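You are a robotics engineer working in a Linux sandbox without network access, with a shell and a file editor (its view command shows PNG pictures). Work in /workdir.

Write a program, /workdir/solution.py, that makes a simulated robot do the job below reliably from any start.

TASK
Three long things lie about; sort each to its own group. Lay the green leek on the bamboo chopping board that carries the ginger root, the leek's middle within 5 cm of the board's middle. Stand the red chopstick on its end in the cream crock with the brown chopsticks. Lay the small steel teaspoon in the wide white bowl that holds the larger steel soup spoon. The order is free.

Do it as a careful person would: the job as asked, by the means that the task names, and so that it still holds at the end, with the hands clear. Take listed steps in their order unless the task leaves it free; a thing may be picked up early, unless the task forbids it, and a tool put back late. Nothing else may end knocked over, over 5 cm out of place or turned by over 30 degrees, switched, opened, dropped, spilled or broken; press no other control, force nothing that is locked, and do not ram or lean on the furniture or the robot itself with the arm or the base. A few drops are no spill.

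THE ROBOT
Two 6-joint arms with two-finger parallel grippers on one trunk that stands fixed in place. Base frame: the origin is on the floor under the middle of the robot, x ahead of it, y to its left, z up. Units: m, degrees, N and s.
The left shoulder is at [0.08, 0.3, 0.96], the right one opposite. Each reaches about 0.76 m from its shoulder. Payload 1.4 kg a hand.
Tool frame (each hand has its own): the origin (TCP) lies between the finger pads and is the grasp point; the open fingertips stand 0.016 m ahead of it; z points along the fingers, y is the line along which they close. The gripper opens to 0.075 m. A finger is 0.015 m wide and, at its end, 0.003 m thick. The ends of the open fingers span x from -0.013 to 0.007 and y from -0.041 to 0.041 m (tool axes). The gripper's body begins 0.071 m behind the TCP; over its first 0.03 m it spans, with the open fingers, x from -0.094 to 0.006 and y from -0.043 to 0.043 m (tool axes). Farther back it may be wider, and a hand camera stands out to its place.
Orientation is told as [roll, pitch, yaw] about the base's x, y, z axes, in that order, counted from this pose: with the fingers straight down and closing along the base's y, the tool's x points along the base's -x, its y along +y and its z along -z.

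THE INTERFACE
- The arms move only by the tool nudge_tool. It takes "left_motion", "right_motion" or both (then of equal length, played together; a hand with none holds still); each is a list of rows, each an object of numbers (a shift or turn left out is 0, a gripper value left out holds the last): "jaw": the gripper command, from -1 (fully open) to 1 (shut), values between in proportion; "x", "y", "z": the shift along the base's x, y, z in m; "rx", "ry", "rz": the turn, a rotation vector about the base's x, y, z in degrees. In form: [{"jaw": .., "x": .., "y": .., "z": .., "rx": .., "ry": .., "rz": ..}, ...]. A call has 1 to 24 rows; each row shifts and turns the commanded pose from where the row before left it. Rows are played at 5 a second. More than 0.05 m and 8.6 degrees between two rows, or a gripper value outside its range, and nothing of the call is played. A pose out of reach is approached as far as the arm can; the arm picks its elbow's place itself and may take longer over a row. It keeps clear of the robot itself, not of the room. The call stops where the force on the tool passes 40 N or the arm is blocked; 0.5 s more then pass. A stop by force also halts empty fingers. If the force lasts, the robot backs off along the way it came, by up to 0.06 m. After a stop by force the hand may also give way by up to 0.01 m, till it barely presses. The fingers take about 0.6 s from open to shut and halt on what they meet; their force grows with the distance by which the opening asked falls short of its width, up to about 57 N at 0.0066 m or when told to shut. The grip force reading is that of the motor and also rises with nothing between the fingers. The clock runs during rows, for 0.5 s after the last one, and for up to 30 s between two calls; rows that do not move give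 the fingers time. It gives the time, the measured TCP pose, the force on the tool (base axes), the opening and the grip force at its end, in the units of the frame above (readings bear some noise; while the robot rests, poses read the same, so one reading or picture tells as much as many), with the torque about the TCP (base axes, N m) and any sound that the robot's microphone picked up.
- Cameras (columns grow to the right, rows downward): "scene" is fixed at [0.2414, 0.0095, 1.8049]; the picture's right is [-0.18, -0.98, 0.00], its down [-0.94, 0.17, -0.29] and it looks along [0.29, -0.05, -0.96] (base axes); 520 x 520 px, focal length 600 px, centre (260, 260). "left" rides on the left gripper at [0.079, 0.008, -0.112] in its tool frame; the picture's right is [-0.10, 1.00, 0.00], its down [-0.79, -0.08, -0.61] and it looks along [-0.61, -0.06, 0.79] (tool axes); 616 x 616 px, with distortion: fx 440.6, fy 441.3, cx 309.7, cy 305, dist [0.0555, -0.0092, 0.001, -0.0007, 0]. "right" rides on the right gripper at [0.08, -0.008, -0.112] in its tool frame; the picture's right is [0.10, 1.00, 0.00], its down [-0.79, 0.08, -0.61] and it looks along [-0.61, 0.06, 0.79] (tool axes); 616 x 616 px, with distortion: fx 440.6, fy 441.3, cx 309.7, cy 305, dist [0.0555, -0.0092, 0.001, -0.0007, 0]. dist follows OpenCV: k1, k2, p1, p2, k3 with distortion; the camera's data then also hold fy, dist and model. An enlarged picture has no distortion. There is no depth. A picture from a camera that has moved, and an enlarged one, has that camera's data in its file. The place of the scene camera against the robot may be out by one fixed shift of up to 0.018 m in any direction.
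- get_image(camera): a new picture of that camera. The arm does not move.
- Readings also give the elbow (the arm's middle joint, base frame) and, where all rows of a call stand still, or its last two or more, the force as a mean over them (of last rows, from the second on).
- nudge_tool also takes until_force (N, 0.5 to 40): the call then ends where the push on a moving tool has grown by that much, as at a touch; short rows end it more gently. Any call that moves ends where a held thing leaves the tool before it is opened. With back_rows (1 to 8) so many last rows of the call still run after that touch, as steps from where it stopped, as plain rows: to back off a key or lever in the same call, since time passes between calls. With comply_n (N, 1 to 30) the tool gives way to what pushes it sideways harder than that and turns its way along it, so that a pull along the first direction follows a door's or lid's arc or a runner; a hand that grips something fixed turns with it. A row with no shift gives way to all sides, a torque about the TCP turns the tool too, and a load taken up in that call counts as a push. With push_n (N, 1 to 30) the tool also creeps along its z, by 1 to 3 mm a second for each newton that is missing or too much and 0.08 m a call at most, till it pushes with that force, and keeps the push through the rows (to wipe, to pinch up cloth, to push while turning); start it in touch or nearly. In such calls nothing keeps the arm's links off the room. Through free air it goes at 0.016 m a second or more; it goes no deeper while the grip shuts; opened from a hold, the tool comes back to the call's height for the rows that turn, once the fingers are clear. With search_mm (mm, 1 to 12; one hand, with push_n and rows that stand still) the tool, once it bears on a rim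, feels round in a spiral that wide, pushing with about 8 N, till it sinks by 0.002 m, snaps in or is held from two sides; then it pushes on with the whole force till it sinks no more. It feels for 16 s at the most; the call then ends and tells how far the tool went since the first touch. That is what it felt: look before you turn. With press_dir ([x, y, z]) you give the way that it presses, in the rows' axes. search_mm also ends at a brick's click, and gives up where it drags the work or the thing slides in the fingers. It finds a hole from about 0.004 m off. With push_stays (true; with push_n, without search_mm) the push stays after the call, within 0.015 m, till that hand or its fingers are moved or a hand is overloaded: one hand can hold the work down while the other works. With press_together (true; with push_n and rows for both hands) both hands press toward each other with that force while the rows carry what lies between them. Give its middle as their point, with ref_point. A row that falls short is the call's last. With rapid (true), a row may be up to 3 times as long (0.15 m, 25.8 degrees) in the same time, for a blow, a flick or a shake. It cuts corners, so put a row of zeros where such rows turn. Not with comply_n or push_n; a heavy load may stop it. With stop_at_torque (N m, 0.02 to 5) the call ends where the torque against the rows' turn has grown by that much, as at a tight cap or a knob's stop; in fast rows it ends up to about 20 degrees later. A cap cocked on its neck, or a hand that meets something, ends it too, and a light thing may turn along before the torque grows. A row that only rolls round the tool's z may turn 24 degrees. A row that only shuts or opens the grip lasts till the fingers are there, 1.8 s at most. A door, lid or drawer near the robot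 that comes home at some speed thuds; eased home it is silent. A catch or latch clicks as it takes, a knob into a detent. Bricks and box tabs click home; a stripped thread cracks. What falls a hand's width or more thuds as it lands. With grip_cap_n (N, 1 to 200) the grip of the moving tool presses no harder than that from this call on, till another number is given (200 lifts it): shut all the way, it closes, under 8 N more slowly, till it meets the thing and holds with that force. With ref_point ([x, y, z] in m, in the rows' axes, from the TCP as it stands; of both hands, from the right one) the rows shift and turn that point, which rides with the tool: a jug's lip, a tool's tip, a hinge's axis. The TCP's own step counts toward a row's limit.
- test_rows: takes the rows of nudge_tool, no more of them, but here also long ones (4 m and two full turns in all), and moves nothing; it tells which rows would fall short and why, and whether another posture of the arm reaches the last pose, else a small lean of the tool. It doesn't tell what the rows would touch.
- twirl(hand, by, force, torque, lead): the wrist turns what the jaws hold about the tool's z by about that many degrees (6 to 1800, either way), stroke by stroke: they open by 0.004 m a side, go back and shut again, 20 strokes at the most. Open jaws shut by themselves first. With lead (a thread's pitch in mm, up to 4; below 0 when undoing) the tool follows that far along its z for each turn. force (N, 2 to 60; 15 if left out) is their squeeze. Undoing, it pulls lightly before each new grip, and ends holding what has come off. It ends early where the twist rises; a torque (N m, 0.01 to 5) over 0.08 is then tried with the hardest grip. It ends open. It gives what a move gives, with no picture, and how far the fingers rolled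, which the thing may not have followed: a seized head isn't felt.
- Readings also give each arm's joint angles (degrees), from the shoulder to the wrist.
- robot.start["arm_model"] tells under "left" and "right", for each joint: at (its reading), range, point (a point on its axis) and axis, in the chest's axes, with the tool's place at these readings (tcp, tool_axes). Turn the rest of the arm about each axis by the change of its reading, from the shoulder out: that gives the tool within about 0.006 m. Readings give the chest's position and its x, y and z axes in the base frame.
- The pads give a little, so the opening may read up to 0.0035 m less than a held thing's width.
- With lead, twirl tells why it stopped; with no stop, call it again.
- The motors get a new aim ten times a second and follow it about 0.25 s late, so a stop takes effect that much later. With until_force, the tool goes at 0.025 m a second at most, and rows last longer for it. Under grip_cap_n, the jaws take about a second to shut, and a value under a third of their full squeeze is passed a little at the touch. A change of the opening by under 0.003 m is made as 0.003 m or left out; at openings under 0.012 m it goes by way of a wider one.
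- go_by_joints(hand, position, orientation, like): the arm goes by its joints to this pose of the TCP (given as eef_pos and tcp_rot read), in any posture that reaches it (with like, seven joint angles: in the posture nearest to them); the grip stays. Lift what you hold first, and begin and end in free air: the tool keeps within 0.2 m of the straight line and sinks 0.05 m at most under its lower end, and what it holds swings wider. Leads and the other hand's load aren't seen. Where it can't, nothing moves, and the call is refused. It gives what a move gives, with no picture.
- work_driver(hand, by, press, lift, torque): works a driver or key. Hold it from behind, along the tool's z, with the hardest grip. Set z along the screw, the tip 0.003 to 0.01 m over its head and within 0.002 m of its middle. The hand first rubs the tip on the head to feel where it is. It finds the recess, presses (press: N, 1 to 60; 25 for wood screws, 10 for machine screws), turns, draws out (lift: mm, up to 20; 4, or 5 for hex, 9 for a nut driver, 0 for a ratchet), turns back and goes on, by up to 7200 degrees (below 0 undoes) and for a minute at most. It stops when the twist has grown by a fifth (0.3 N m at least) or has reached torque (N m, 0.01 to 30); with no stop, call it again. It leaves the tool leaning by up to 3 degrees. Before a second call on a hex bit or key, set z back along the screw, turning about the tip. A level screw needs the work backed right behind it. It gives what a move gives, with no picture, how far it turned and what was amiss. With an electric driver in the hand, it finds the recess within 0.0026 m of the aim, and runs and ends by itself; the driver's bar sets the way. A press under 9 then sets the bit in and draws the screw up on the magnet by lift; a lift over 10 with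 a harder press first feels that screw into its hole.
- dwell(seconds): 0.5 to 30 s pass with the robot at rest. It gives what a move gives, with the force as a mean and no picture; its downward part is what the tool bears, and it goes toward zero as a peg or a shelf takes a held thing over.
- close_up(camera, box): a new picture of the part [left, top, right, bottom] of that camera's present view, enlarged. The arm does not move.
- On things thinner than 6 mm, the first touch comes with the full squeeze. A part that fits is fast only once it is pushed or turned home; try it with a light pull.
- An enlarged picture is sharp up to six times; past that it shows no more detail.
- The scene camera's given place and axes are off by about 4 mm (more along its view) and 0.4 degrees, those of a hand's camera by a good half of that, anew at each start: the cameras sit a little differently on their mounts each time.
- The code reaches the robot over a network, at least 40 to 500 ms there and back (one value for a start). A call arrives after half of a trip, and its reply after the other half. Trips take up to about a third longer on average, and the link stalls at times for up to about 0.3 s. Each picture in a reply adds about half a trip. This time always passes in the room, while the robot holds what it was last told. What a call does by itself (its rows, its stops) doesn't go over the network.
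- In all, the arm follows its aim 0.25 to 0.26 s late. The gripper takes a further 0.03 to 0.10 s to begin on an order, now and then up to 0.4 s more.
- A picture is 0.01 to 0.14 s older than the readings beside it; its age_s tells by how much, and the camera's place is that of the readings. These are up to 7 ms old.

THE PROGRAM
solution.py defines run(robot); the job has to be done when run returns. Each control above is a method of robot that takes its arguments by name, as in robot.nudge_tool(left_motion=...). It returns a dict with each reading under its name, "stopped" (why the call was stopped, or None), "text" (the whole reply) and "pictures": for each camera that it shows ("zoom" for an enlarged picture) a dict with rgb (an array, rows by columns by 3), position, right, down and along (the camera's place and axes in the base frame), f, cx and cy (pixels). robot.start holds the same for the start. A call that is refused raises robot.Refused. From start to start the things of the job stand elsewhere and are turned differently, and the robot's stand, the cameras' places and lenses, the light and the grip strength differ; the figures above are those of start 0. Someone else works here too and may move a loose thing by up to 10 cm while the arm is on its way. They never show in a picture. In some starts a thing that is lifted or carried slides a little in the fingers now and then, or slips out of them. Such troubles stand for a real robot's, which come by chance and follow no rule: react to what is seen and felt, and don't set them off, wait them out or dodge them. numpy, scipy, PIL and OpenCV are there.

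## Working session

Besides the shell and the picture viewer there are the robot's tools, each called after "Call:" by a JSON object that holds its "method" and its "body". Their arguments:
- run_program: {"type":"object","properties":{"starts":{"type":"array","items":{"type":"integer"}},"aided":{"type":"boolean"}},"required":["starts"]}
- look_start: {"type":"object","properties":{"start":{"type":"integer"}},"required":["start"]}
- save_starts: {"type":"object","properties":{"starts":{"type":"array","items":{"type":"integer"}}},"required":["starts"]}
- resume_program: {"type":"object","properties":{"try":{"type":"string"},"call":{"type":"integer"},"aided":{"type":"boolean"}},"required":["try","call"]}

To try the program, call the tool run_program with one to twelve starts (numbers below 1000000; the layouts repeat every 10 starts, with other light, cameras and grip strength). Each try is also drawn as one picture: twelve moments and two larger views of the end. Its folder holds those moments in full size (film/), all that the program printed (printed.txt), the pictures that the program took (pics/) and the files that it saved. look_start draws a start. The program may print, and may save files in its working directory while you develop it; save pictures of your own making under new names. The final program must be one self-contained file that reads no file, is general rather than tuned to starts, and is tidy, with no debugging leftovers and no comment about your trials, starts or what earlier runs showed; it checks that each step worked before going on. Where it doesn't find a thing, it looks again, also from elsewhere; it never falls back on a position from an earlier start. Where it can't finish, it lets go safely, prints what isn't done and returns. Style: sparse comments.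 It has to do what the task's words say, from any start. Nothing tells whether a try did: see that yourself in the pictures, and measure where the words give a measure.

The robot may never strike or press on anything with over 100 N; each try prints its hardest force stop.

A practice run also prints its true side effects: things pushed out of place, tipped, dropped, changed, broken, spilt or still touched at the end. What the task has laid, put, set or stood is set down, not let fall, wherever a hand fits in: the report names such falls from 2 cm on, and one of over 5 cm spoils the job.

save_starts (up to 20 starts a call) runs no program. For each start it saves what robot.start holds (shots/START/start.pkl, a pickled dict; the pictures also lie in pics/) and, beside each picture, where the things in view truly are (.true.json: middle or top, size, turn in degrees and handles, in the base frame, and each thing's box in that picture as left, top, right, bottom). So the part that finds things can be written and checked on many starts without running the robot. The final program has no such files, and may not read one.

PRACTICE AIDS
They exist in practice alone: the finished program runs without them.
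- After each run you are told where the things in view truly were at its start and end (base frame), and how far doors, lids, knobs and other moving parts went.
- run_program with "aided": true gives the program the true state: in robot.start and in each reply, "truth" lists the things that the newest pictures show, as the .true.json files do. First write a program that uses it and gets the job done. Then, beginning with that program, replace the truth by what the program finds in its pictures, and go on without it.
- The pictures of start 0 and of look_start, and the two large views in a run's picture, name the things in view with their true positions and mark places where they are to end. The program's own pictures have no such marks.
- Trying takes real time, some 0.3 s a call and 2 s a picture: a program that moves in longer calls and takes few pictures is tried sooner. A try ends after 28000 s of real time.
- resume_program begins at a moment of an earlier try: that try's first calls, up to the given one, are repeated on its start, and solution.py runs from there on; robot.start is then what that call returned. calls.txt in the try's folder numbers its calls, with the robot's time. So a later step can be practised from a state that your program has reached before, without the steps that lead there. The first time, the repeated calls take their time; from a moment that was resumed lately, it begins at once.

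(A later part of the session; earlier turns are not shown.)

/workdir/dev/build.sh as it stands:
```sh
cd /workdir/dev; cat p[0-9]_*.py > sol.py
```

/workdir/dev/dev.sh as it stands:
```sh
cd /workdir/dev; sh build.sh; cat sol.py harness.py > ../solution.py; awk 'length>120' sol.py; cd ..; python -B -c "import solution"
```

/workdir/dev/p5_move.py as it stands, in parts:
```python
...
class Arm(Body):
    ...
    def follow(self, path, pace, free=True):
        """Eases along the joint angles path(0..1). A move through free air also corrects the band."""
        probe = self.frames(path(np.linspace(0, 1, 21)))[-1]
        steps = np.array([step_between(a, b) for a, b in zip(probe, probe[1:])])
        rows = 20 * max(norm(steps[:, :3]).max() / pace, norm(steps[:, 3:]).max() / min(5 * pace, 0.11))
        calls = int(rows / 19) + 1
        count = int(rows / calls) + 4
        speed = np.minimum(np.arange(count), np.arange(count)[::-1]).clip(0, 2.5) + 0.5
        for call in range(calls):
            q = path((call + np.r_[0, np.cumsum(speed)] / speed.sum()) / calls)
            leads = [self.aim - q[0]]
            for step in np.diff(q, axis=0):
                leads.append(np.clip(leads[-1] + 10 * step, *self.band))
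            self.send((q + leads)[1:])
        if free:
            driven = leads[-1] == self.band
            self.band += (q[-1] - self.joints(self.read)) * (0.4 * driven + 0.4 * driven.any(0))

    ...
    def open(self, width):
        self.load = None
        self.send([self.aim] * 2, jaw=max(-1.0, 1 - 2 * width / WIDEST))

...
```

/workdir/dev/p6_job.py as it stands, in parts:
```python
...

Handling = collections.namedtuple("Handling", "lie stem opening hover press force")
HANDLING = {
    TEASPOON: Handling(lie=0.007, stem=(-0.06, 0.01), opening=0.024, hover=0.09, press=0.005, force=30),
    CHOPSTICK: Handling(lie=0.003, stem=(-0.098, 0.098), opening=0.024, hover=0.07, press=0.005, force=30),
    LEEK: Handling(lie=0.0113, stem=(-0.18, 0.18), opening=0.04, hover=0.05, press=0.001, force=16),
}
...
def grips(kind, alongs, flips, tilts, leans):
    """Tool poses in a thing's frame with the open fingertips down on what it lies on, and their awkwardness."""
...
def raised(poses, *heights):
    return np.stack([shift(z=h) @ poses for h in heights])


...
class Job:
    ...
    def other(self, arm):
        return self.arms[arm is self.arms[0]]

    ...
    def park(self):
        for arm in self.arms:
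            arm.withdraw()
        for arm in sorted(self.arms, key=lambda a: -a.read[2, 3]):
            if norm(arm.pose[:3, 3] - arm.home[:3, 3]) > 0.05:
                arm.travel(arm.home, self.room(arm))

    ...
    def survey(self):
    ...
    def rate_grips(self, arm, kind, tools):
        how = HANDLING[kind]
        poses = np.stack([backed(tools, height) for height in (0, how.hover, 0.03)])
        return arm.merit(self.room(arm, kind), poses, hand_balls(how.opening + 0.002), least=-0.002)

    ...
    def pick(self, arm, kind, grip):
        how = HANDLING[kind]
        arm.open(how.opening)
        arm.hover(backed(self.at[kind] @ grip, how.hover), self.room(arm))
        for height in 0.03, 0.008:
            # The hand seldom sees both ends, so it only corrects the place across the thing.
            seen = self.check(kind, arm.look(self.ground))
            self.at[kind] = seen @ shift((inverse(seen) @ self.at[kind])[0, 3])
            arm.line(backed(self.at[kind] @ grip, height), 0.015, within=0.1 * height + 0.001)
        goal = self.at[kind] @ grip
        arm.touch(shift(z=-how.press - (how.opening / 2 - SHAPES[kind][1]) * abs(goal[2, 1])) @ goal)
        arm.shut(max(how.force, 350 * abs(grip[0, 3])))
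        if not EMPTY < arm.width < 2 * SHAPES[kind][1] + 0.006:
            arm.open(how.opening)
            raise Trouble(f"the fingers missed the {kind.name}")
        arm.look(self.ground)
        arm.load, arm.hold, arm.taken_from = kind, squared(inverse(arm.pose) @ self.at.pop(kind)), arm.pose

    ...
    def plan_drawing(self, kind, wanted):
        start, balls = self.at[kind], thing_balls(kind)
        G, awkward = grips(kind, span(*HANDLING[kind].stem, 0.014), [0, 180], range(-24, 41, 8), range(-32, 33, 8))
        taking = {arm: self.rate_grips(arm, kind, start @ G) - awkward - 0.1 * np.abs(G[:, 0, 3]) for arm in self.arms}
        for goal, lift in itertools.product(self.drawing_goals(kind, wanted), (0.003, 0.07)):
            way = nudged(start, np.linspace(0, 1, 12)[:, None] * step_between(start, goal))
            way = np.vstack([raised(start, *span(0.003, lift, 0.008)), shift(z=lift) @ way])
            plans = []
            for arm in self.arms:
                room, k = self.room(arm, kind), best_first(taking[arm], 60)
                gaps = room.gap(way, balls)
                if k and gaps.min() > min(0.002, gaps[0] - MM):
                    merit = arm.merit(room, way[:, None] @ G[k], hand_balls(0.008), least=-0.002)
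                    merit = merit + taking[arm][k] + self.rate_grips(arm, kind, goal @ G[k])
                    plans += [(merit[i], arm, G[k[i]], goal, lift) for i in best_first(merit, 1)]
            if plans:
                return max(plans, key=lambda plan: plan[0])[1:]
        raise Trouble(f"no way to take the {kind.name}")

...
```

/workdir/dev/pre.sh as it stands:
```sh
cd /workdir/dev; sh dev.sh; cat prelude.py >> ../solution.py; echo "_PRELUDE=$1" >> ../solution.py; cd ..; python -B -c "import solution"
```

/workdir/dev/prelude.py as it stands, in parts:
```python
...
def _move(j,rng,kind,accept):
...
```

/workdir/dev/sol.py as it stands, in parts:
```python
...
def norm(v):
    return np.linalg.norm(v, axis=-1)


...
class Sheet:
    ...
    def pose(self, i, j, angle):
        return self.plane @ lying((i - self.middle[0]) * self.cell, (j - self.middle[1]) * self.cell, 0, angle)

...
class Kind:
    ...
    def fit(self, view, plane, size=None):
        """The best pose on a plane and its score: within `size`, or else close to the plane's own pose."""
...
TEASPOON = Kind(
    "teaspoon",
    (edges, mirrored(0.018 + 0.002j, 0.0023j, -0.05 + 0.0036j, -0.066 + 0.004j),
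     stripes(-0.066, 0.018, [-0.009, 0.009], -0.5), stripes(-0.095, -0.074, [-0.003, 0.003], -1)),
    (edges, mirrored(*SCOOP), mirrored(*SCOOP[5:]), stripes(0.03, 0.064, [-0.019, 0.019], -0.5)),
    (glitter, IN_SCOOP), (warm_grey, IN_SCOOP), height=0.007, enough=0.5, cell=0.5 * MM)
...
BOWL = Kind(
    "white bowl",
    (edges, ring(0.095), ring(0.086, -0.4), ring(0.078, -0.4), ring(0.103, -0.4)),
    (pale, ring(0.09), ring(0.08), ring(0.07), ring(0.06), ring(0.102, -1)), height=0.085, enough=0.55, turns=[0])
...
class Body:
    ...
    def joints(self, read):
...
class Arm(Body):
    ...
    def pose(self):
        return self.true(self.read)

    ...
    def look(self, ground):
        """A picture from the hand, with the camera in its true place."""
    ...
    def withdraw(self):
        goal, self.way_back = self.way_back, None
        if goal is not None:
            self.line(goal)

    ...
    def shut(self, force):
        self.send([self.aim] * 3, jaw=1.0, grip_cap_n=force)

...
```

```bash
cd /workdir/dev && python - <<'EOF'
def sub(f,a,b,n=1):
    s=open(f).read(); assert s.count(a)>=1,(f,a); open(f,'w').write(s.replace(a,b) if n==0 else s.replace(a,b,n))
sub('p5_move.py','''            self.band += (q[-1] - self.joints(self.read)) * (0.4 * driven + 0.4 * driven.any(0))''','''            self.band += np.clip(q[-1] - self.joints(self.read), -0.03, 0.03) * (0.4 * driven + 0.4 * driven.any(0))''')
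EOF
cd ..; for f in runs/00[89]_start*/log.txt runs/01[0-4]_start*/log.txt; do grep -n "PRINT.*\(slipped\|stopped\)" $f | while IFS=: read n rest; do echo "== $f: $rest" | cut -c1-200; sed -n "$((n-3)),$((n-1))p" $f | cut -c1-170; done; done; ls -d runs/00[89]_start* runs/01[0-4]_start* | wc -l
```

```text
== runs/009_start1/log.txt: PRINT the teaspoon slipped out of the fingers
    hold (19.7 0.0 -16.5) h0.0 p12.5 r0
lift right 
  #36 t94 r n12 d(6 -2 105) -> (378.6 -13.0 881.0) F[0, 0, 0] w0.0 g0 !! stopped in row 8 (right hand): the held thing left the tool; the commanded pose is now the measur
== runs/009_start10/log.txt: PRINT the left arm was stopped: stopped in row 8 (left hand): the held thing left the tool; the commanded pose is now the measured one
    hold (2.9 0.0 -8.6) h180.0 p0.4 r0
lift left 
  #142 t284 l n8 d(-19 9 40) -> (584.6 141.1 866.2) F[-9, 2, -2] w5.0 g0 !! stopped in row 8 (left hand): the held thing left the tool; the commanded pose is now the meas
== runs/009_start10/log.txt: PRINT the leek slipped out of the fingers
  #142 t284 l n8 d(-19 9 40) -> (584.6 141.1 866.2) F[-9, 2, -2] w5.0 g0 !! stopped in row 8 (left hand): the held thing left the tool; the commanded pose is now the meas
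PRINT the left arm was stopped: stopped in row 8 (left hand): the held thing left the tool; the commanded pose is now the measured one
  #143 t285 l n6 d(4 -8 18) -> (590.0 136.6 889.0) F[-7, 2, 0] w0.0 g21 
== runs/009_start12/log.txt: PRINT the left arm was stopped: stopped in row 6 (left hand): the held thing left the tool; the commanded pose is now the measured one
lift left 
  #140 t280 l n8 d(-18 9 44) -> (585.6 142.0 852.7) F[5, -2, -2] w21.8 g14 
  #141 t282 l n6 d(3 0 10) -> (586.4 142.0 864.2) F[-12, 2, -1] w10.2 g0 !! stopped in row 6 (left hand): the held thing left the tool; the commanded pose is now the meas
== runs/009_start12/log.txt: PRINT the leek slipped out of the fingers
  #141 t282 l n6 d(3 0 10) -> (586.4 142.0 864.2) F[-12, 2, -1] w10.2 g0 !! stopped in row 6 (left hand): the held thing left the tool; the commanded pose is now the meas
PRINT the left arm was stopped: stopped in row 6 (left hand): the held thing left the tool; the commanded pose is now the measured one
  #142 t284 l n6 d(8 -11 15) -> (595.5 133.9 882.0) F[-8, 3, -1] w0.0 g26 
== runs/009_start5/log.txt: PRINT the teaspoon slipped out of the fingers
    hold (-23.9 0.0 -8.7) h180.0 p-12.4 r0
lift right 
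  #52 t115 r n12 d(6 10 108) -> (424.7 -69.9 871.7) F[0, 0, 0] w0.0 g41 !! stopped in row 7 (right hand): the held thing left the tool; the commanded pose is now the meas
== runs/009_start8/log.txt: PRINT the leek slipped out of the fingers
  #140 t293 l n5 d(1 3 7) -> (537.9 198.0 860.6) F[9, -1, -3] w22.0 g14  miss(-1.3 1.7 -3.0)
lay_on_board left
  #141 t296 l n9 d(-85 44 1) -> (462.1 240.3 871.9) F[0, -1, 0] w0.0 g23 !! stopped in row 7 (left hand): the held thing left the tool; the commanded pose is now the meas
== runs/010_start17/log.txt: PRINT the teaspoon slipped out of the fingers
    hold (-21.9 0.0 -6.3) h180.0 p-12.3 r0
lift right 
  #35 t84 r n12 d(4 5 105) -> (413.7 -138.3 902.0) F[0, 0, -1] w0.0 g10 !! stopped in row 10 (right hand): the held thing left the tool; the commanded pose is now the mea
== runs/010_start18/log.txt: PRINT the leek slipped out of the fingers
    hold (-0.6 0.0 -4.8) h180.0 p-0.1 r0
lift left 
  #132 t352 l n8 d(-21 10 39) -> (536.2 200.9 860.3) F[0, 0, 1] w0.0 g18 !! stopped in row 7 (left hand): the held thing left the tool; the commanded pose is now the meas
== runs/010_start19/log.txt: PRINT the leek slipped out of the fingers
    hold (-1.4 0.0 -8.7) h180.0 p0.1 r0
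lift left 
  #210 t515 l n8 d(-18 10 44) -> (584.9 140.7 874.4) F[0, 0, 0] w0.0 g28 !! stopped in row 8 (left hand): the held thing left the tool; the commanded pose is now the meas
== runs/012_start25/log.txt: PRINT the teaspoon slipped out of the fingers
    hold (-23.8 0.0 -6.6) h180.0 p-12.4 r0
lift right 
  #35 t84 r n12 d(4 9 106) -> (424.2 -74.7 876.7) F[-1, 0, 0] w0.0 g2 !! stopped in row 8 (right hand): the held thing left the tool; the commanded pose is now the measur
== runs/013_start32/log.txt: PRINT the teaspoon slipped out of the fingers
    hold (21.4 0.0 -12.6) h0.0 p12.5 r0
lift right 
  #58 t118 r n12 d(4 3 102) -> (440.6 -92.3 900.9) F[0, 0, 1] w0.0 g44 !! stopped in row 10 (right hand): the held thing left the tool; the commanded pose is now the meas
== runs/013_start35/log.txt: PRINT the teaspoon slipped out of the fingers
    hold (-22.2 0.0 -7.0) h180.0 p-11.9 r0
lift right 
  #58 t124 r n12 d(1 6 104) -> (423.0 -81.0 847.8) F[-1, 0, 0] w0.0 g42 !! stopped in row 5 (right hand): the held thing left the tool; the commanded pose is now the meas
== runs/013_start39/log.txt: PRINT the left arm was stopped: stopped in row 8 (left hand): the held thing left the tool; the commanded pose is now the measured one
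    hold (0.3 0.0 -7.8) h180.0 p9.9 r0
lift left 
  #165 t380 l n8 d(-19 14 40) -> (585.8 144.0 870.4) F[-11, 1, -1] w8.5 g0 !! stopped in row 8 (left hand): the held thing left the tool; the commanded pose is now the me
== runs/013_start39/log.txt: PRINT the leek slipped out of the fingers
    hold (-0.7 0.0 -6.5) h180.0 p10.0 r0
lift left 
  #198 t449 l n8 d(-17 11 44) -> (561.3 148.8 865.9) F[-10, 1, -1] w6.3 g0 !! stopped in row 8 (left hand): the held thing left the tool; the commanded pose is now the me
41
```

```bash
cd /workdir/dev && python - <<'EOF'
def sub(f,a,b,n=1):
    s=open(f).read(); assert s.count(a)>=1,(f,a); open(f,'w').write(s.replace(a,b) if n==0 else s.replace(a,b,n))
sub('p6_job.py','"lie stem opening hover press force"','"lie stem opening hover press"')
sub('p6_job.py',', force=30)',')',0)
sub('p6_job.py',', force=16)',')',0)
sub('p6_job.py','arm.shut(max(how.force, 350 * abs(grip[0, 3])))','arm.shut(force=max(30.0, 350 * abs(grip[0, 3])))')
EOF
cat >> prelude.py <<'EOF'
def _leans(j,rng):
    base=HANDLING[TEASPOON]; res=[]
    combos=list(itertools.product((-0.058,-0.035,-0.008),((8,24),(8,32),(30,18)),(0.024,0.015)))
    for i in rng.permutation(len(combos)):
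        al,(t,l),op=combos[i]; HANDLING[TEASPOON]=base._replace(opening=op)
        G,awk=grips(TEASPOON,[al],[0,180],[t],[-l,l]); best=None
        for arm in j.arms:
            m=j.rate_grips(arm,TEASPOON,j.at[TEASPOON]@G)
            if np.isfinite(m).any() and (best is None or m.max()>best[0]+0.01): best=(m.max(),arm,G[m.argmax()])
        if best is None: continue
        _,arm,g=best; o=j.other(arm); P=j.at[TEASPOON]
        if norm(o.pose[:3,3]-o.home[:3,3])>0.05: j.park()
        try:
            j.pick(arm,TEASPOON,g); w=arm.width; j.at[TEASPOON]=P; arm.open(op)
        except Moved: w=-1e-3
        except Trouble: w=0
        res.append((al,t,l,op,w)); arm.withdraw()
        Q,sc=TEASPOON.fit(arm.look(j.ground),j.at[TEASPOON]); j.at[TEASPOON]=Q
        if sc<0.5 or w<=0: j.survey()
        if TEASPOON not in j.at: break
    _print(' | '.join('%.0f t%d l%d o%.0f: %.1f'%(a*1e3,t,l,o*1e3,w*1e3) for a,t,l,o,w in sorted(res)))
    j.undone=lambda:{}
EOF
sh pre.sh _leans
```

```text
(no output)
```

Call:
{"method": "run_program", "body": {"starts": [41,46,43], "aided": true}}

```text
start 41: the program ran to its end; ended at 440 s after 229 calls; force stops 0; side effects: none; picture: runs/017_start41/film.png
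truly, at the start (base frame, m): leek middle [0.561, 0.186, 0.829], turned -90.0 degrees; bamboo chopping board middle [0.454, 0.245, 0.809], turned -90.0 degrees; bamboo chopstick middle [0.495, 0.04, 0.803], turned 0.0 degrees; crock top [0.67, 0.01, 0.81], turned -90.0 degrees; teaspoon middle [0.398, -0.006, 0.807], turned 8.0 degrees; noodle bowl middle [0.42, -0.17, 0.842], turned -90.0 degrees; ginger root middle [0.37, 0.37, 0.829], turned -90.0 degrees; soup spoon middle [0.396, -0.173, 0.889], turned -91.0 degrees; small rice bowl middle [0.627, 0.301, 0.828], turned -110.0 degrees; piece of raw pork middle [0.631, 0.302, 0.824]; tomato middle [0.606, -0.313, 0.826]; top drawer middle [0.518, -0.222, 0.678], slid to 0.0 (shut 0.0, open 0.475); tomato middle [0.602, -0.412, 0.826]; kitchen scale tare button middle [0.628, -0.236, 0.819], slid to -0.0 (shut 0.0, open 0.002); garlic bulb middle [0.585, -0.485, 0.826], turned -70.0 degrees; lettuce leaf middle [0.53, 0.583, 0.714], turned 138.0 degrees
truly, at the end (base frame, m): leek middle [0.561, 0.186, 0.829], turned -90.0 degrees; bamboo chopping board middle [0.454, 0.245, 0.809], turned -90.0 degrees; bamboo chopstick middle [0.495, 0.04, 0.803], turned 0.0 degrees; crock top [0.67, 0.01, 0.81], turned -90.0 degrees; teaspoon middle [0.414, -0.035, 0.807], turned 92.0 degrees; noodle bowl middle [0.42, -0.17, 0.842], turned -90.0 degrees; ginger root middle [0.37, 0.37, 0.829], turned -90.0 degrees; soup spoon middle [0.396, -0.173, 0.889], turned -91.0 degrees; garlic bulb middle [0.585, -0.485, 0.826], turned -70.0 degrees; lettuce leaf middle [0.53, 0.583, 0.714], turned 138.0 degrees; tomato middle [0.602, -0.412, 0.826]; lettuce leaf middle [0.541, 0.592, 0.684], turned -43.0 degrees; yellow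 draining basket middle [0.565, 0.617, 0.689], turned -43.0 degrees
truly, parts that move: top drawer slides from 0 (shut) to 475 (open) mm: 0 at the start, 0 to 0 on the way, 0 at the end; kitchen scale tare button slides from 0 (shut) to 2 (open) mm: -0 at the start, -0 to -0 on the way, -0 at the end; second drawer slides from 0 (shut) to 475 (open) mm: 0 at the start, 0 to 0 on the way, 0 at the end
-58 t8 l24 o24: 0.0 | -58 t8 l32 o15: 0.0 | -58 t30 l18 o24: 0.0 | -35 t8 l24 o24: 1.5 | -35 t8 l32 o24: 0.0 | -8 t8 l24 o15: 2.2 | -8 t8 l32 o15: 2.2 | -8 t30 l18 o15: 1.9

start 46: the program ran to its end; ended at 279 s after 143 calls; force stops 1, the hardest at 40 N; side effects: none; picture: runs/017_start46/film.png
truly, at the start (base frame, m): leek middle [0.561, 0.136, 0.829], turned -90.0 degrees; bamboo chopping board middle [0.454, 0.195, 0.809], turned -90.0 degrees; bamboo chopstick middle [0.495, -0.01, 0.803], turned 0.0 degrees; teaspoon middle [0.36, -0.056, 0.807], turned -10.0 degrees; noodle bowl middle [0.42, -0.22, 0.842], turned -90.0 degrees; ginger root middle [0.37, 0.32, 0.829], turned -90.0 degrees; soup spoon middle [0.396, -0.223, 0.889], turned -91.0 degrees; small rice bowl middle [0.627, 0.251, 0.828], turned -110.0 degrees; piece of raw pork middle [0.631, 0.252, 0.824]; top drawer middle [0.518, -0.272, 0.678], slid to 0.0 (shut 0.0, open 0.475); tomato middle [0.606, -0.363, 0.826]; lettuce leaf middle [0.53, 0.533, 0.714], turned 138.0 degrees; kitchen scale tare button middle [0.628, -0.286, 0.819], slid to -0.0 (shut 0.0, open 0.002); lettuce leaf middle [0.541, 0.542, 0.684], turned -43.0 degrees; lettuce leaf middle [0.564, 0.567, 0.714], turned -43.0 degrees; lettuce leaf middle [0.604, 0.53, 0.698], turned 47.0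 degrees
truly, at the end (base frame, m): leek middle [0.561, 0.136, 0.829], turned -90.0 degrees; bamboo chopping board middle [0.454, 0.195, 0.809], turned -90.0 degrees; bamboo chopstick middle [0.495, -0.01, 0.803], turned 0.0 degrees; crock top [0.67, -0.04, 0.81], turned -90.0 degrees; teaspoon middle [0.424, -0.136, 0.807], turned 31.0 degrees; noodle bowl middle [0.421, -0.227, 0.842], turned -91.0 degrees; ginger root middle [0.37, 0.32, 0.829], turned -90.0 degrees; soup spoon middle [0.399, -0.23, 0.888], turned -92.0 degrees; garlic bulb middle [0.585, -0.535, 0.826], turned -70.0 degrees; lettuce leaf middle [0.53, 0.533, 0.714], turned 138.0 degrees; tomato middle [0.602, -0.462, 0.826]; lettuce leaf middle [0.525, 0.603, 0.698], turned 47.0 degrees
truly, parts that move: top drawer slides from 0 (shut) to 475 (open) mm: 0 at the start, 0 to 0 on the way, 0 at the end; kitchen scale tare button slides from 0 (shut) to 2 (open) mm: -0 at the start, -0 to -0 on the way, -0 at the end; second drawer slides from 0 (shut) to 475 (open) mm: 0 at the start, 0 to 0 on the way, 0 at the end
-58 t8 l24 o24: 0.0 | -35 t30 l18 o24: 1.8 | -8 t8 l32 o15: 2.1 | -8 t8 l32 o24: 2.1 | -8 t30 l18 o15: -1.0

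start 43: the program ran to its end; ended at 426 s after 185 calls; force stops 0; side effects: none; picture: runs/017_start43/film.png
truly, at the start (base frame, m): leek middle [0.611, 0.186, 0.829], turned -90.0 degrees; bamboo chopping board middle [0.504, 0.245, 0.809], turned -90.0 degrees; bamboo chopstick middle [0.545, 0.04, 0.803], turned 0.0 degrees; crock top [0.72, 0.01, 0.81], turned -90.0 degrees; teaspoon middle [0.431, -0.021, 0.807], turned 23.0 degrees; noodle bowl middle [0.47, -0.17, 0.842], turned -90.0 degrees; ginger root middle [0.42, 0.37, 0.829], turned -90.0 degrees; scrap of leek skin middle [0.34, 0.223, 0.801], turned -85.0 degrees; soup spoon middle [0.446, -0.173, 0.889], turned -91.0 degrees; small rice bowl middle [0.677, 0.301, 0.828], turned -110.0 degrees; piece of raw pork middle [0.681, 0.302, 0.824]; top drawer middle [0.568, -0.222, 0.678], slid to 0.0 (shut 0.0, open 0.475); tomato middle [0.656, -0.313, 0.826]; lettuce leaf middle [0.58, 0.583, 0.714], turned 138.0 degrees; kitchen scale tare button middle [0.678, -0.236, 0.819], slid to -0.0 (shut 0.0, open 0.002); lettuce leaf middle [0.591, 0.592, 0.684], turned -43.0 degrees
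truly, at the end (base frame, m): leek middle [0.611, 0.186, 0.829], turned -90.0 degrees; bamboo chopping board middle [0.504, 0.245, 0.809], turned -90.0 degrees; bamboo chopstick middle [0.545, 0.04, 0.803], turned 0.0 degrees; crock top [0.72, 0.01, 0.81], turned -90.0 degrees; teaspoon middle [0.447, -0.039, 0.807], turned 118.0 degrees; noodle bowl middle [0.47, -0.17, 0.842], turned -90.0 degrees; ginger root middle [0.42, 0.37, 0.829], turned -90.0 degrees; soup spoon middle [0.446, -0.173, 0.889], turned -91.0 degrees
truly, parts that move: top drawer slides from 0 (shut) to 475 (open) mm: 0 at the start, 0 to 0 on the way, 0 at the end; kitchen scale tare button slides from 0 (shut) to 2 (open) mm: -0 at the start, -0 to -0 on the way, -0 at the end; second drawer slides from 0 (shut) to 475 (open) mm: 0 at the start, 0 to 0 on the way, 0 at the end
-58 t8 l32 o15: 0.0 | -35 t8 l24 o15: 0.0 | -8 t8 l24 o24: 2.2 | -8 t8 l32 o15: 2.2 | -8 t8 l32 o24: 2.2 | -8 t30 l18 o24: 1.9
```

```bash
cd /workdir/dev && grep -n -B12 -A3 "!! stopped" ../runs/017_start46/log.txt | cut -c1-200 | tail -20; python - <<'EOF'
def sub(f,a,b,n=1):
    s=open(f).read(); assert s.count(a)>=1,(f,a); open(f,'w').write(s.replace(a,b) if n==0 else s.replace(a,b,n))
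sub('p6_job.py','''range(-24, 41, 8), range(-32, 33, 8))
        taking = {arm: self.rate_grips(arm, kind, start @ G) - awkward - 0.1 * np.abs(G[:, 0, 3]) for arm in self.arms}
''','''range(-24, 41, 8), range(-48, 49, 8))
        # Slanting fingers pass over a flat handle's end; they catch it only near the middle, where it is raised.
        awkward += np.abs(G[:, 0, 3]) * (0.1 + (kind is TEASPOON) * (1.5 * np.abs(G[:, 2, 1]) + G[:, 2, 0] ** 2))
        taking = {arm: self.rate_grips(arm, kind, start @ G) - awkward for arm in self.arms}
''')
EOF
sh build.sh; timeout 550 python tkin.py "[('T',s,k) for s in range(10) for k in range(12)]" > /tmp/T.txt; grep -c . /tmp/T.txt; grep "FAIL\|LOOP\| | " /tmp/T.txt | cut -c1-150
```

```text
121
T 0 0 (22 115) h-142 x0.49  gap32  poonL al-4 gap21 h38 t-0 l-24 | poonR al-5 gap28 h40 t12 l-9
T 0 1 (73 131) h-164 x0.54  gap35  poonL al3 gap17 h26 t22 l-26 | poonR al-6 gap24 h16 t12 l0
T 0 5 (60 172) h-157 x0.53  gap32  poonL al2 gap16 h30 t23 l-17 | poonR al-5 gap24 h25 t12 l-9
T 0 6 (68 148) h-150 x0.54  gap35  poonL al1 gap16 h37 t15 l-25 | poonR al-6 gap23 h30 t12 l0
T 0 7 (68 106) h-146 x0.54  gap29  poonL al10 gap13 h34 t0 l-32 | poonR al-5 gap16 h36 t12 l-9
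T 0 8 (65 148) h-159 x0.54  gap35  poonL al1 gap24 h28 t15 l-25 | poonR al-5 gap27 h23 t12 l-9
T 0 9 (-12 68) h-142 x0.46  gap27  poonL al-4 gap3 h38 t-0 l-48 | poonR al-5 gap21 h40 t12 l-9
T 1 3 (34 95) h-3 x0.46  gap35  poonL al5 gap10 h6 t14 l-33 | poonR al-24 gap23 h-3 t12 l0
T 1 4 (-55 82) h0 x0.37  gap17  poonL al-2 gap14 h22 t24 l-45 | poonR al-10 gap24 h140 t-12 l0
T 1 5 (55 162) h-3 x0.48  gap29  poonR al-7 gap25 h-3 t16 l-0 | poonR al-24 gap22 h-3 t12 l0
T 1 6 (73 191) h-2 x0.50  gap34  poonL al5 gap1 h-2 t24 l0 | poonR al-24 gap24 h-2 t12 l-0
T 1 8 (-85 99) h-3 x0.34  gap29  poonL al0 gap16 h12 t29 l-28 | poonR al-24 gap23 h-3 t12 l0
T 1 9 (16 105) h16 x0.44  gap35  poonL al-2 gap10 h12 t-7 l-24 | poonR al-24 gap22 h16 t12 l0
T 1 11 (-14 87) h-3 x0.41  gap33  poonL al1 gap9 h13 t18 l-43 | poonR al-25 gap28 h-1 t12 l-9
T 2 0 (-48 79) h3 x0.43  gap15  poonL al-2 gap10 h25 t24 l-45 | poonR al-10 gap24 h143 t-12 l0
T 2 1 (-38 77) h17 x0.44  gap34  poonL al1 gap8 h33 t18 l-43 | poonR al-25 gap27 h19 t12 l-9
T 2 3 (41 78) h8 x0.52  gap21  poonL al-4 gap5 h33 t21 l-53 | poonR al-24 gap24 h148 t-12 l0
T 2 4 (20 80) h20 x0.50  gap31  poonL al-1 gap5 h15 t-6 l-40 | poonR al-25 gap18 h22 t12 l-9
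T 2 6 (39 109) h5 x0.52  gap30  poonL al5 gap21 h14 t14 l-33 | poonR al-24 gap29 h5 t12 l0
T 2 8 (-47 58) h8 x0.43 FAIL no way to take the teaspoon gap1000  
T 2 10 (-41 70) h14 x0.44  gap34  poonL al0 gap12 h32 t16 l-51 | poonR al-14 gap22 h18 t24 l-10
T 2 11 (-41 76) h7 x0.44  gap15  poonL al-2 gap7 h28 t24 l-45 | poonR al-10 gap24 h147 t-12 l0
T 3 0 (-39 96) h31 x0.44  gap35  poonL al-2 gap15 h26 t-7 l-32 | poonR al-24 gap24 h31 t12 l0
T 3 1 (32 88) h28 x0.51  gap32  poonL al7 gap12 h33 t6 l-40 | poonR al-28 gap27 h-8 t24 l-10
T 3 2 (-63 69) h35 x0.42  gap32  poonL al-1 gap14 h-150 t6 l40 | poonR al-25 gap28 h37 t12 l-9
T 3 3 (-17 100) h10 x0.47  gap35  poonL al-2 gap12 h6 t-7 l-32 | poonR al-24 gap23 h10 t12 l0
T 3 4 (19 108) h18 x0.50  gap35  poonL al-4 gap17 h18 t0 l-32 | poonR al-24 gap20 h18 t12 l0
T 3 5 (-70 74) h20 x0.41  gap32  poonL al-48 gap19 h-159 t-8 l8 | poonR al-25 gap28 h22 t12 l-9
T 3 6 (50 134) h31 x0.53  gap30  poonL al-4 gap22 h31 t0 l-24 | poonR al-25 gap25 h33 t12 l-9
T 3 7 (-76 82) h26 x0.41  gap35  poonL al-6 gap17 h-151 t-7 l24 | poonR al-24 gap27 h26 t12 l0
T 3 8 (-26 59) h29 x0.46  gap29  poonL al7 gap-1 h35 t5 l-48 | poonR al-25 gap15 h31 t12 l-9
T 3 9 (-54 94) h29 x0.43  gap35  poonL al-2 gap18 h-155 t7 l32 | poonR al-24 gap30 h29 t12 l0
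T 4 1 (11 100) h15 x0.43  gap33  poonL al8 gap11 h19 t7 l-32 | poonR al-22 gap26 h15 t0 l-9
T 4 2 (-28 107) h5 x0.39  gap35  poonL al-2 gap17 h0 t-7 l-32 | poonR al-24 gap20 h5 t12 l0
T 4 5 (-79 91) h23 x0.34  gap31  poonL al-2 gap19 h-160 t7 l24 | poonR al-22 gap28 h23 t0 l-9
T 4 10 (-17 102) h22 x0.40  gap32  poonL al-2 gap11 h-162 t7 l32 | poonR al-8 gap24 h22 t0 l0
T 5 0 (25 82) h-172 x0.45  gap32  poonL al-1 gap13 h14 t5 l-48 | poonR al-20 gap21 h8 t12 l0
T 5 1 (-84 64) h-178 x0.34  gap27  poonL al-46 gap0 h2 t-0 l-48 | poonR al-22 gap28 h42 t0 l-9
T 5 3 (38 99) h174 x0.46  gap27  poonL al1 gap14 h3 t14 l-33 | poonR al-22 gap22 h-6 t0 l0
T 5 5 (-46 53) h170 x0.38 FAIL no way to take the teaspoon gap1000  
T 5 7 (50 145) h173 x0.47  gap30  poonR al-1 gap22 h-5 t16 l-8 | poonR al-19 gap28 h-5 t12 l-9
T 5 9 (39 120) h-172 x0.46  gap33  poonL al-2 gap18 h11 t7 l-24 | poonR al-20 gap22 h8 t12 l0
T 6 6 (-68 80) h-22 x0.35  gap26  poonR al-20 gap22 h159 t-8 l8 | poonR al-22 gap28 h158 t0 l9
T 6 8 (-37 99) h-16 x0.38  gap22  poonL al-1 gap8 h2 t27 l-36 | poonR al-11 gap23 h166 t-12 l9
T 6 9 (-30 104) h-23 x0.39  gap22  poonR al-60 gap15 h157 t0 l0 | poonR al-10 gap24 h157 t-12 l0
T 6 11 (-29 88) h-14 x0.39  gap34  poonL al1 gap6 h2 t18 l-43 | poonR al-24 gap26 h-14 t12 l0
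T 7 1 (70 98) h-172 x0.50  gap34  poonR al1 gap10 h15 t15 l-25 | poonR al-20 gap21 h8 t12 l0
T 7 3 (-10 59) h180 x0.42  gap23  poonL al14 gap-0 h32 t25 l-55 | poonR al-5 gap13 h2 t12 l-9
T 7 4 (21 79) h-175 x0.45  gap27  poonL al-4 gap5 h5 t0 l-40 | poonR al-22 gap23 h45 t0 l0
T 7 7 (-87 83) h179 x0.34  gap27  poonL al-1 gap7 h5 t6 l-40 | poonR al-22 gap25 h39 t-0 l0
T 7 8 (45 123) h-168 x0.47  gap35  poonL al1 gap22 h18 t15 l-25 | poonR al-20 gap21 h12 t12 l-0
T 7 9 (-87 78) h180 x0.34  gap27  poonL al-1 gap2 h5 t6 l-40 | poonR al-22 gap26 h40 t-0 l0
T 8 2 (-61 100) h158 x0.35  gap32  poonR al12 gap23 h159 t-8 l8 | poonR al-8 gap26 h158 t0 l0
T 8 3 (-39 79) h153 x0.37  gap27  poonL al0 gap9 h5 t25 l-55 | poonR al-8 gap23 h153 t-0 l0
T 8 4 (-48 104) h149 x0.36  gap23  poonR al11 gap17 h149 t-8 l0 | poonR al-8 gap16 h149 t0 l0
T 8 7 (-28 80) h161 x0.38  gap34  poonL al6 gap8 h-1 t16 l-51 | poonR al-5 gap21 h-17 t12 l-9
T 9 3 (-11 95) h-3 x0.47  gap31  poonL al1 gap16 h13 t18 l-43 | poonR al-24 gap22 h-3 t12 l0
T 9 4 (-34 99) h-6 x0.45  gap31  poonL al-1 gap12 h13 t27 l-36 | poonR al-24 gap23 h-6 t12 l0
T 9 6 (92 185) h-6 x0.57  gap28  poonR al-10 gap6 h-6 t32 l0 | poonR al-24 gap22 h-6 t12 l0
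T 9 7 (83 163) h-3 x0.56  gap30  poonR al-23 gap25 h-3 t24 l-0 | poonR al-24 gap22 h-3 t12 l-0
T 9 8 (-45 86) h7 x0.44  gap35  poonL al-62 gap24 h-172 t-8 l8 | poonR al-25 gap28 h9 t12 l-9
T 9 10 (-9 85) h-18 x0.47  gap16  poonL al-2 gap6 h3 t24 l-45 | poonR al-25 gap23 h164 t-12 l9
T 9 11 (-33 79) h-7 x0.45  gap35  poonL al0 gap12 h12 t16 l-51 | poonR al-25 gap28 h-5 t12 l-9
```

```bash
cd /workdir/dev && grep -n -B9 -A3 "!!" ../runs/017_start46/log.txt | cut -c1-220 | tail -20; cat >> prelude.py <<'EOF'
def _deep(j,rng):
    _move(j,rng,TEASPOON,lambda P: norm(P[:2,3]-j.at[BOWL][:2,3])<0.088)
    old=j.undone; j.undone=lambda: {w:t for w,t in old().items() if 'teaspoon' in w}
EOF
sh pre.sh _deep
```

```text
172-    fit teaspoon near 0.68 d(6.1 -3.8 0.0) h-4.4 p0.0 r0
173:  #113 t239 l n6 d(-1 -14 -23) -> (409.1 -125.2 827.1) F[0, 0, -1] w14.7 g0 !! stops so far: 1, the hardest at 40 N
174:  #114 t241 l n5 d(8 -0 2) -> (413.6 -125.6 827.5) F[-4, 3, 0] w14.7 g0 !! stops so far: 1, the hardest at 40 N
175:  #115 t243 l n5 d(-6 -1 5) -> (411.4 -126.5 827.3) F[2, -2, 0] w14.7 g0 !! stops so far: 1, the hardest at 40 N miss(-0.6 -0.6 -1.1)
176:  #116 t245 l n7 d(5 -6 -18) -> (413.1 -128.8 824.3) F[-6, 7, 5] w14.7 g0 !! stops so far: 1, the hardest at 40 N miss(0.1 2.0 11.2)
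177:  #117 t246 l n4 d(0 0 0) jaw1.00 -> (416.6 -135.0 823.7) F[0, 2, 3] w2.1 g32 !! stops so far: 1, the hardest at 40 N
178-  #118 pic left TRUE teaspoon [423, -134, 810] y24.0 t57; odle bowl [420, -221, 842] y-90.0 t0; oup spoon [398, -224, 888] y-92.0 t18
179-    look left fixes19 (435.0 -133.3 822.0) h16 t7 l-34
180-    hold (4.8 0.0 -14.9) h0.0 p8.5 r0
181:  #119 t250 l n3 d(0 0 0) jaw0.60 -> (417.7 -136.8 825.0) F[0, 3, 3] w15.0 g0 !! stops so far: 1, the hardest at 40 N
182:  #120 t252 l n10 d(-21 61 95) -> (393.2 -75.1 903.2) F[3, -3, 0] w15.0 g0 !! stops so far: 1, the hardest at 40 N miss(-3.3 1.6 -4.9)
183-  #121 pic left TRUE teaspoon [424, -136, 807] y31.0 t18; odle bowl [421, -227, 842] y-91.0 t0; oup spoon [399, -230, 888] y-92.0 t18
184-    look left fixes20 (408.3 -75.0 904.1) h22 t6 l-32
185-    fit teaspoon near 0.46 FAIL d(-1.3 -6.3 0.0) h0.7 p0.0 r0
186-survey 
187:  #122 t258 l n17 d(54 397 37) -> (447.2 319.8 938.7) F[0, 0, -2] w15.0 g0 !! stops so far: 1, the hardest at 40 N
188:  #123 t262 l n17 d(-245 214 46) -> (206.0 537.4 987.3) F[1, 1, 1] w15.0 g0 !! stops so far: 1, the hardest at 40 N miss(-1.4 -2.7 -1.3)
189-  #124 pic scene 
190-    fit white bowl 0.88 (441.2 -234.0 885.0) h0.0 p0.0 r0
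191-    fit crock 0.41 (696.5 -45.2 930.0) h0.0 p0.0 r0
```

Call:
{"method": "run_program", "body": {"starts": [50,51,52,55,57], "aided": true}}

```text
start 50: the program ran to its end; ended at 242 s after 104 calls; force stops 0; side effects: none; picture: runs/018_start50/film.png
truly, at the start (base frame, m): leek middle [0.611, 0.136, 0.829], turned -90.0 degrees; bamboo chopping board middle [0.504, 0.195, 0.809], turned -90.0 degrees; bamboo chopstick middle [0.545, -0.01, 0.803], turned 0.0 degrees; crock top [0.72, -0.04, 0.81], turned -90.0 degrees; teaspoon middle [0.475, -0.069, 0.807], turned -155.0 degrees; noodle bowl middle [0.47, -0.22, 0.842], turned -90.0 degrees; ginger root middle [0.42, 0.32, 0.829], turned -90.0 degrees; soup spoon middle [0.446, -0.223, 0.889], turned -91.0 degrees; small rice bowl middle [0.677, 0.251, 0.828], turned -110.0 degrees; piece of raw pork middle [0.681, 0.252, 0.824]; top drawer middle [0.568, -0.272, 0.678], slid to 0.0 (shut 0.0, open 0.475); lettuce leaf middle [0.58, 0.533, 0.714], turned 138.0 degrees; tomato middle [0.656, -0.363, 0.826]; lettuce leaf middle [0.591, 0.542, 0.684], turned -43.0 degrees; kitchen scale tare button middle [0.678, -0.286, 0.819], slid to -0.0 (shut 0.0, open 0.002); lettuce leaf middle [0.614, 0.567, 0.714], turned -43.0 degrees
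truly, at the end (base frame, m): leek middle [0.611, 0.136, 0.829], turned -90.0 degrees; bamboo chopping board middle [0.504, 0.195, 0.809], turned -90.0 degrees; bamboo chopstick middle [0.545, -0.01, 0.803], turned 0.0 degrees; crock top [0.72, -0.04, 0.81], turned -90.0 degrees; teaspoon middle [0.48, -0.193, 0.848], turned -97.0 degrees; noodle bowl middle [0.47, -0.22, 0.842], turned -90.0 degrees; ginger root middle [0.42, 0.32, 0.829], turned -90.0 degrees; soup spoon middle [0.446, -0.223, 0.889], turned -91.0 degrees
truly, parts that move: top drawer slides from 0 (shut) to 475 (open) mm: 0 at the start, 0 to 0 on the way, 0 at the end; kitchen scale tare button slides from 0 (shut) to 2 (open) mm: -0 at the start, -0 to -0 on the way, -0 at the end
prelude: teaspoon to (479.9 -149.8 807.0) h-153.8 p0.0 r0 from the bowl [ 1. 88.]
prelude: the teaspoon is not where it was

start 51: the program ran to its end; ended at 170 s after 64 calls; force stops 0; side effects: none; picture: runs/018_start51/film.png
truly, at the start (base frame, m): leek middle [0.561, 0.186, 0.829], turned -90.0 degrees; bamboo chopping board middle [0.454, 0.245, 0.809], turned -90.0 degrees; bamboo chopstick middle [0.495, 0.04, 0.803], turned 0.0 degrees; crock top [0.67, 0.01, 0.81], turned -90.0 degrees; teaspoon middle [0.398, -0.006, 0.807], turned 8.0 degrees; noodle bowl middle [0.42, -0.17, 0.842], turned -90.0 degrees; ginger root middle [0.37, 0.37, 0.829], turned -90.0 degrees; soup spoon middle [0.396, -0.173, 0.889], turned -91.0 degrees; small rice bowl middle [0.627, 0.301, 0.828], turned -110.0 degrees; piece of raw pork middle [0.631, 0.302, 0.824]; tomato middle [0.606, -0.313, 0.826]; top drawer middle [0.518, -0.222, 0.678], slid to 0.0 (shut 0.0, open 0.475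); tomato middle [0.602, -0.412, 0.826]; kitchen scale tare button middle [0.628, -0.236, 0.819], slid to -0.0 (shut 0.0, open 0.002); garlic bulb middle [0.585, -0.485, 0.826], turned -70.0 degrees; lettuce leaf middle [0.53, 0.583, 0.714], turned 138.0 degrees
truly, at the end (base frame, m): leek middle [0.561, 0.186, 0.829], turned -90.0 degrees; bamboo chopping board middle [0.454, 0.245, 0.809], turned -90.0 degrees; bamboo chopstick middle [0.495, 0.04, 0.803], turned 0.0 degrees; crock top [0.67, 0.01, 0.81], turned -90.0 degrees; teaspoon middle [0.427, -0.142, 0.848], turned -93.0 degrees; noodle bowl middle [0.42, -0.17, 0.842], turned -90.0 degrees; ginger root middle [0.37, 0.37, 0.829], turned -90.0 degrees; soup spoon middle [0.396, -0.173, 0.889], turned -91.0 degrees; garlic bulb middle [0.585, -0.485, 0.826], turned -70.0 degrees; lettuce leaf middle [0.53, 0.583, 0.714], turned 138.0 degrees; tomato middle [0.602, -0.412, 0.826]
truly, parts that move: top drawer slides from 0 (shut) to 475 (open) mm: 0 at the start, 0 to 0 on the way, 0 at the end; kitchen scale tare button slides from 0 (shut) to 2 (open) mm: -0 at the start, -0 to -0 on the way, -0 at the end

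start 52: the program ran to its end; ended at 170 s after 73 calls; force stops 0; side effects: none; picture: runs/018_start52/film.png
truly, at the start (base frame, m): leek middle [0.611, 0.136, 0.829], turned -90.0 degrees; bamboo chopping board middle [0.504, 0.195, 0.809], turned -90.0 degrees; bamboo chopstick middle [0.545, -0.01, 0.803], turned 0.0 degrees; teaspoon middle [0.466, -0.074, 0.807], turned 15.0 degrees; noodle bowl middle [0.47, -0.22, 0.842], turned -90.0 degrees; ginger root middle [0.42, 0.32, 0.829], turned -90.0 degrees; soup spoon middle [0.446, -0.223, 0.889], turned -91.0 degrees; small rice bowl middle [0.677, 0.251, 0.828], turned -110.0 degrees; piece of raw pork middle [0.681, 0.252, 0.824]; top drawer middle [0.568, -0.272, 0.678], slid to 0.0 (shut 0.0, open 0.475); lettuce leaf middle [0.58, 0.533, 0.714], turned 138.0 degrees; tomato middle [0.656, -0.363, 0.826]; lettuce leaf middle [0.591, 0.542, 0.684], turned -43.0 degrees; kitchen scale tare button middle [0.678, -0.286, 0.819], slid to -0.0 (shut 0.0, open 0.002); lettuce leaf middle [0.614, 0.567, 0.714], turned -43.0 degrees; lettuce leaf middle [0.615, 0.566, 0.698], turned -133.0 degrees
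truly, at the end (base frame, m): leek middle [0.611, 0.136, 0.829], turned -90.0 degrees; bamboo chopping board middle [0.504, 0.195, 0.809], turned -90.0 degrees; bamboo chopstick middle [0.545, -0.01, 0.803], turned 0.0 degrees; teaspoon middle [0.489, -0.242, 0.848], turned 117.0 degrees; noodle bowl middle [0.47, -0.22, 0.842], turned -90.0 degrees; ginger root middle [0.42, 0.32, 0.829], turned -90.0 degrees; soup spoon middle [0.446, -0.223, 0.889], turned -91.0 degrees
truly, parts that move: top drawer slides from 0 (shut) to 475 (open) mm: 0 at the start, 0 to 0 on the way, 0 at the end; kitchen scale tare button slides from 0 (shut) to 2 (open) mm: -0 at the start, -0 to -0 on the way, -0 at the end; second drawer slides from 0 (shut) to 475 (open) mm: 0 at the start, 0 to 0 on the way, 0 at the end
prelude: teaspoon to (445.8 -142.1 807.0) h3.8 p0.0 r0 from the bowl [-21.  75.]
prelude: the teaspoon is not where it was

start 55: the program ran to its end; ended at 481 s after 206 calls; force stops 0; side effects: none; picture: runs/018_start55/film.png
truly, at the start (base frame, m): leek middle [0.561, 0.136, 0.829], turned -90.0 degrees; bamboo chopping board middle [0.454, 0.195, 0.809], turned -90.0 degrees; bamboo chopstick middle [0.495, -0.01, 0.803], turned 0.0 degrees; crock top [0.67, -0.04, 0.81], turned -90.0 degrees; teaspoon middle [0.402, -0.081, 0.807], turned -176.0 degrees; noodle bowl middle [0.42, -0.22, 0.842], turned -90.0 degrees; ginger root middle [0.37, 0.32, 0.829], turned -90.0 degrees; soup spoon middle [0.396, -0.223, 0.889], turned -91.0 degrees; small rice bowl middle [0.627, 0.251, 0.828], turned -110.0 degrees; piece of raw pork middle [0.631, 0.252, 0.824]; top drawer middle [0.518, -0.272, 0.678], slid to 0.0 (shut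 0.0, open 0.475); tomato middle [0.606, -0.363, 0.826]; lettuce leaf middle [0.53, 0.533, 0.714], turned 138.0 degrees; kitchen scale tare button middle [0.628, -0.286, 0.819], slid to -0.0 (shut 0.0, open 0.002); tomato middle [0.602, -0.462, 0.826]; lettuce leaf middle [0.541, 0.542, 0.684], turned -43.0 degrees
truly, at the end (base frame, m): leek middle [0.561, 0.136, 0.829], turned -90.0 degrees; bamboo chopping board middle [0.454, 0.195, 0.809], turned -90.0 degrees; bamboo chopstick middle [0.495, -0.01, 0.803], turned 0.0 degrees; crock top [0.67, -0.04, 0.81], turned -90.0 degrees; teaspoon middle [0.446, -0.228, 0.863], turned 102.0 degrees; noodle bowl middle [0.42, -0.226, 0.842], turned -90.0 degrees; ginger root middle [0.37, 0.32, 0.829], turned -90.0 degrees; soup spoon middle [0.398, -0.229, 0.888], turned -91.0 degrees; garlic bulb middle [0.585, -0.535, 0.826], turned -70.0 degrees; tomato middle [0.602, -0.462, 0.826]
truly, parts that move: top drawer slides from 0 (shut) to 475 (open) mm: 0 at the start, 0 to 0 on the way, 0 at the end; kitchen scale tare button slides from 0 (shut) to 2 (open) mm: -0 at the start, -0 to -0 on the way, -0 at the end; oil jug lid turns from 0 (shut) to 85 (open) degrees: -0 at the start, -0 to -0 on the way, -0 at the end
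prelude: teaspoon to (423.7 -133.5 807.0) h175.7 p0.0 r0 from the bowl [ 3. 86.]
the teaspoon is not where it was
the teaspoon is not where it was
the fingers missed the teaspoon

start 57: the program ran to its end; ended at 175 s after 77 calls; force stops 0; side effects: none; picture: runs/018_start57/film.png
truly, at the start (base frame, m): leek middle [0.561, 0.086, 0.829], turned -90.0 degrees; bamboo chopping board middle [0.454, 0.145, 0.809], turned -90.0 degrees; bamboo chopstick middle [0.495, -0.06, 0.803], turned 0.0 degrees; crock top [0.67, -0.09, 0.81], turned -90.0 degrees; teaspoon middle [0.401, -0.146, 0.807], turned 180.0 degrees; noodle bowl middle [0.42, -0.27, 0.842], turned -90.0 degrees; ginger root middle [0.37, 0.27, 0.829], turned -90.0 degrees; soup spoon middle [0.396, -0.273, 0.889], turned -91.0 degrees; small rice bowl middle [0.627, 0.201, 0.828], turned -110.0 degrees; piece of raw pork middle [0.631, 0.202, 0.824]; lettuce leaf middle [0.53, 0.483, 0.714], turned 138.0 degrees; top drawer middle [0.518, -0.322, 0.678], slid to 0.0 (shut 0.0, open 0.475); lettuce leaf middle [0.541, 0.492, 0.684], turned -43.0 degrees; lettuce leaf middle [0.564, 0.517, 0.714], turned -43.0 degrees; lettuce leaf middle [0.604, 0.48, 0.698], turned 47.0 degrees; yellow draining basket middle [0.565, 0.517, 0.689], turned -43.0 degrees
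truly, at the end (base frame, m): leek middle [0.561, 0.086, 0.829], turned -90.0 degrees; bamboo chopping board middle [0.454, 0.145, 0.809], turned -90.0 degrees; bamboo chopstick middle [0.495, -0.06, 0.803], turned 0.0 degrees; crock top [0.67, -0.09, 0.81], turned -90.0 degrees; teaspoon middle [0.423, -0.243, 0.847], turned -96.0 degrees; noodle bowl middle [0.42, -0.27, 0.842], turned -90.0 degrees; soup spoon middle [0.396, -0.273, 0.889], turned -91.0 degrees; ginger root middle [0.37, 0.27, 0.829], turned -90.0 degrees; garlic bulb middle [0.585, -0.585, 0.826], turned -70.0 degrees; tomato middle [0.602, -0.512, 0.826]; lettuce leaf middle [0.53, 0.483, 0.714], turned 138.0 degrees; lettuce leaf middle [0.525, 0.553, 0.698], turned 47.0 degrees; tomato middle [0.606, -0.413, 0.826]
truly, parts that move: top drawer slides from 0 (shut) to 475 (open) mm: 0 at the start, 0 to 0 on the way, 0 at the end; kitchen scale tare button slides from 0 (shut) to 2 (open) mm: -0 at the start, -0 to -0 on the way, -0 at the end
prelude: teaspoon to (456.1 -197.2 807.0) h-169.9 p0.0 r0 from the bowl [31. 76.]
prelude: the fingers missed the teaspoon
```

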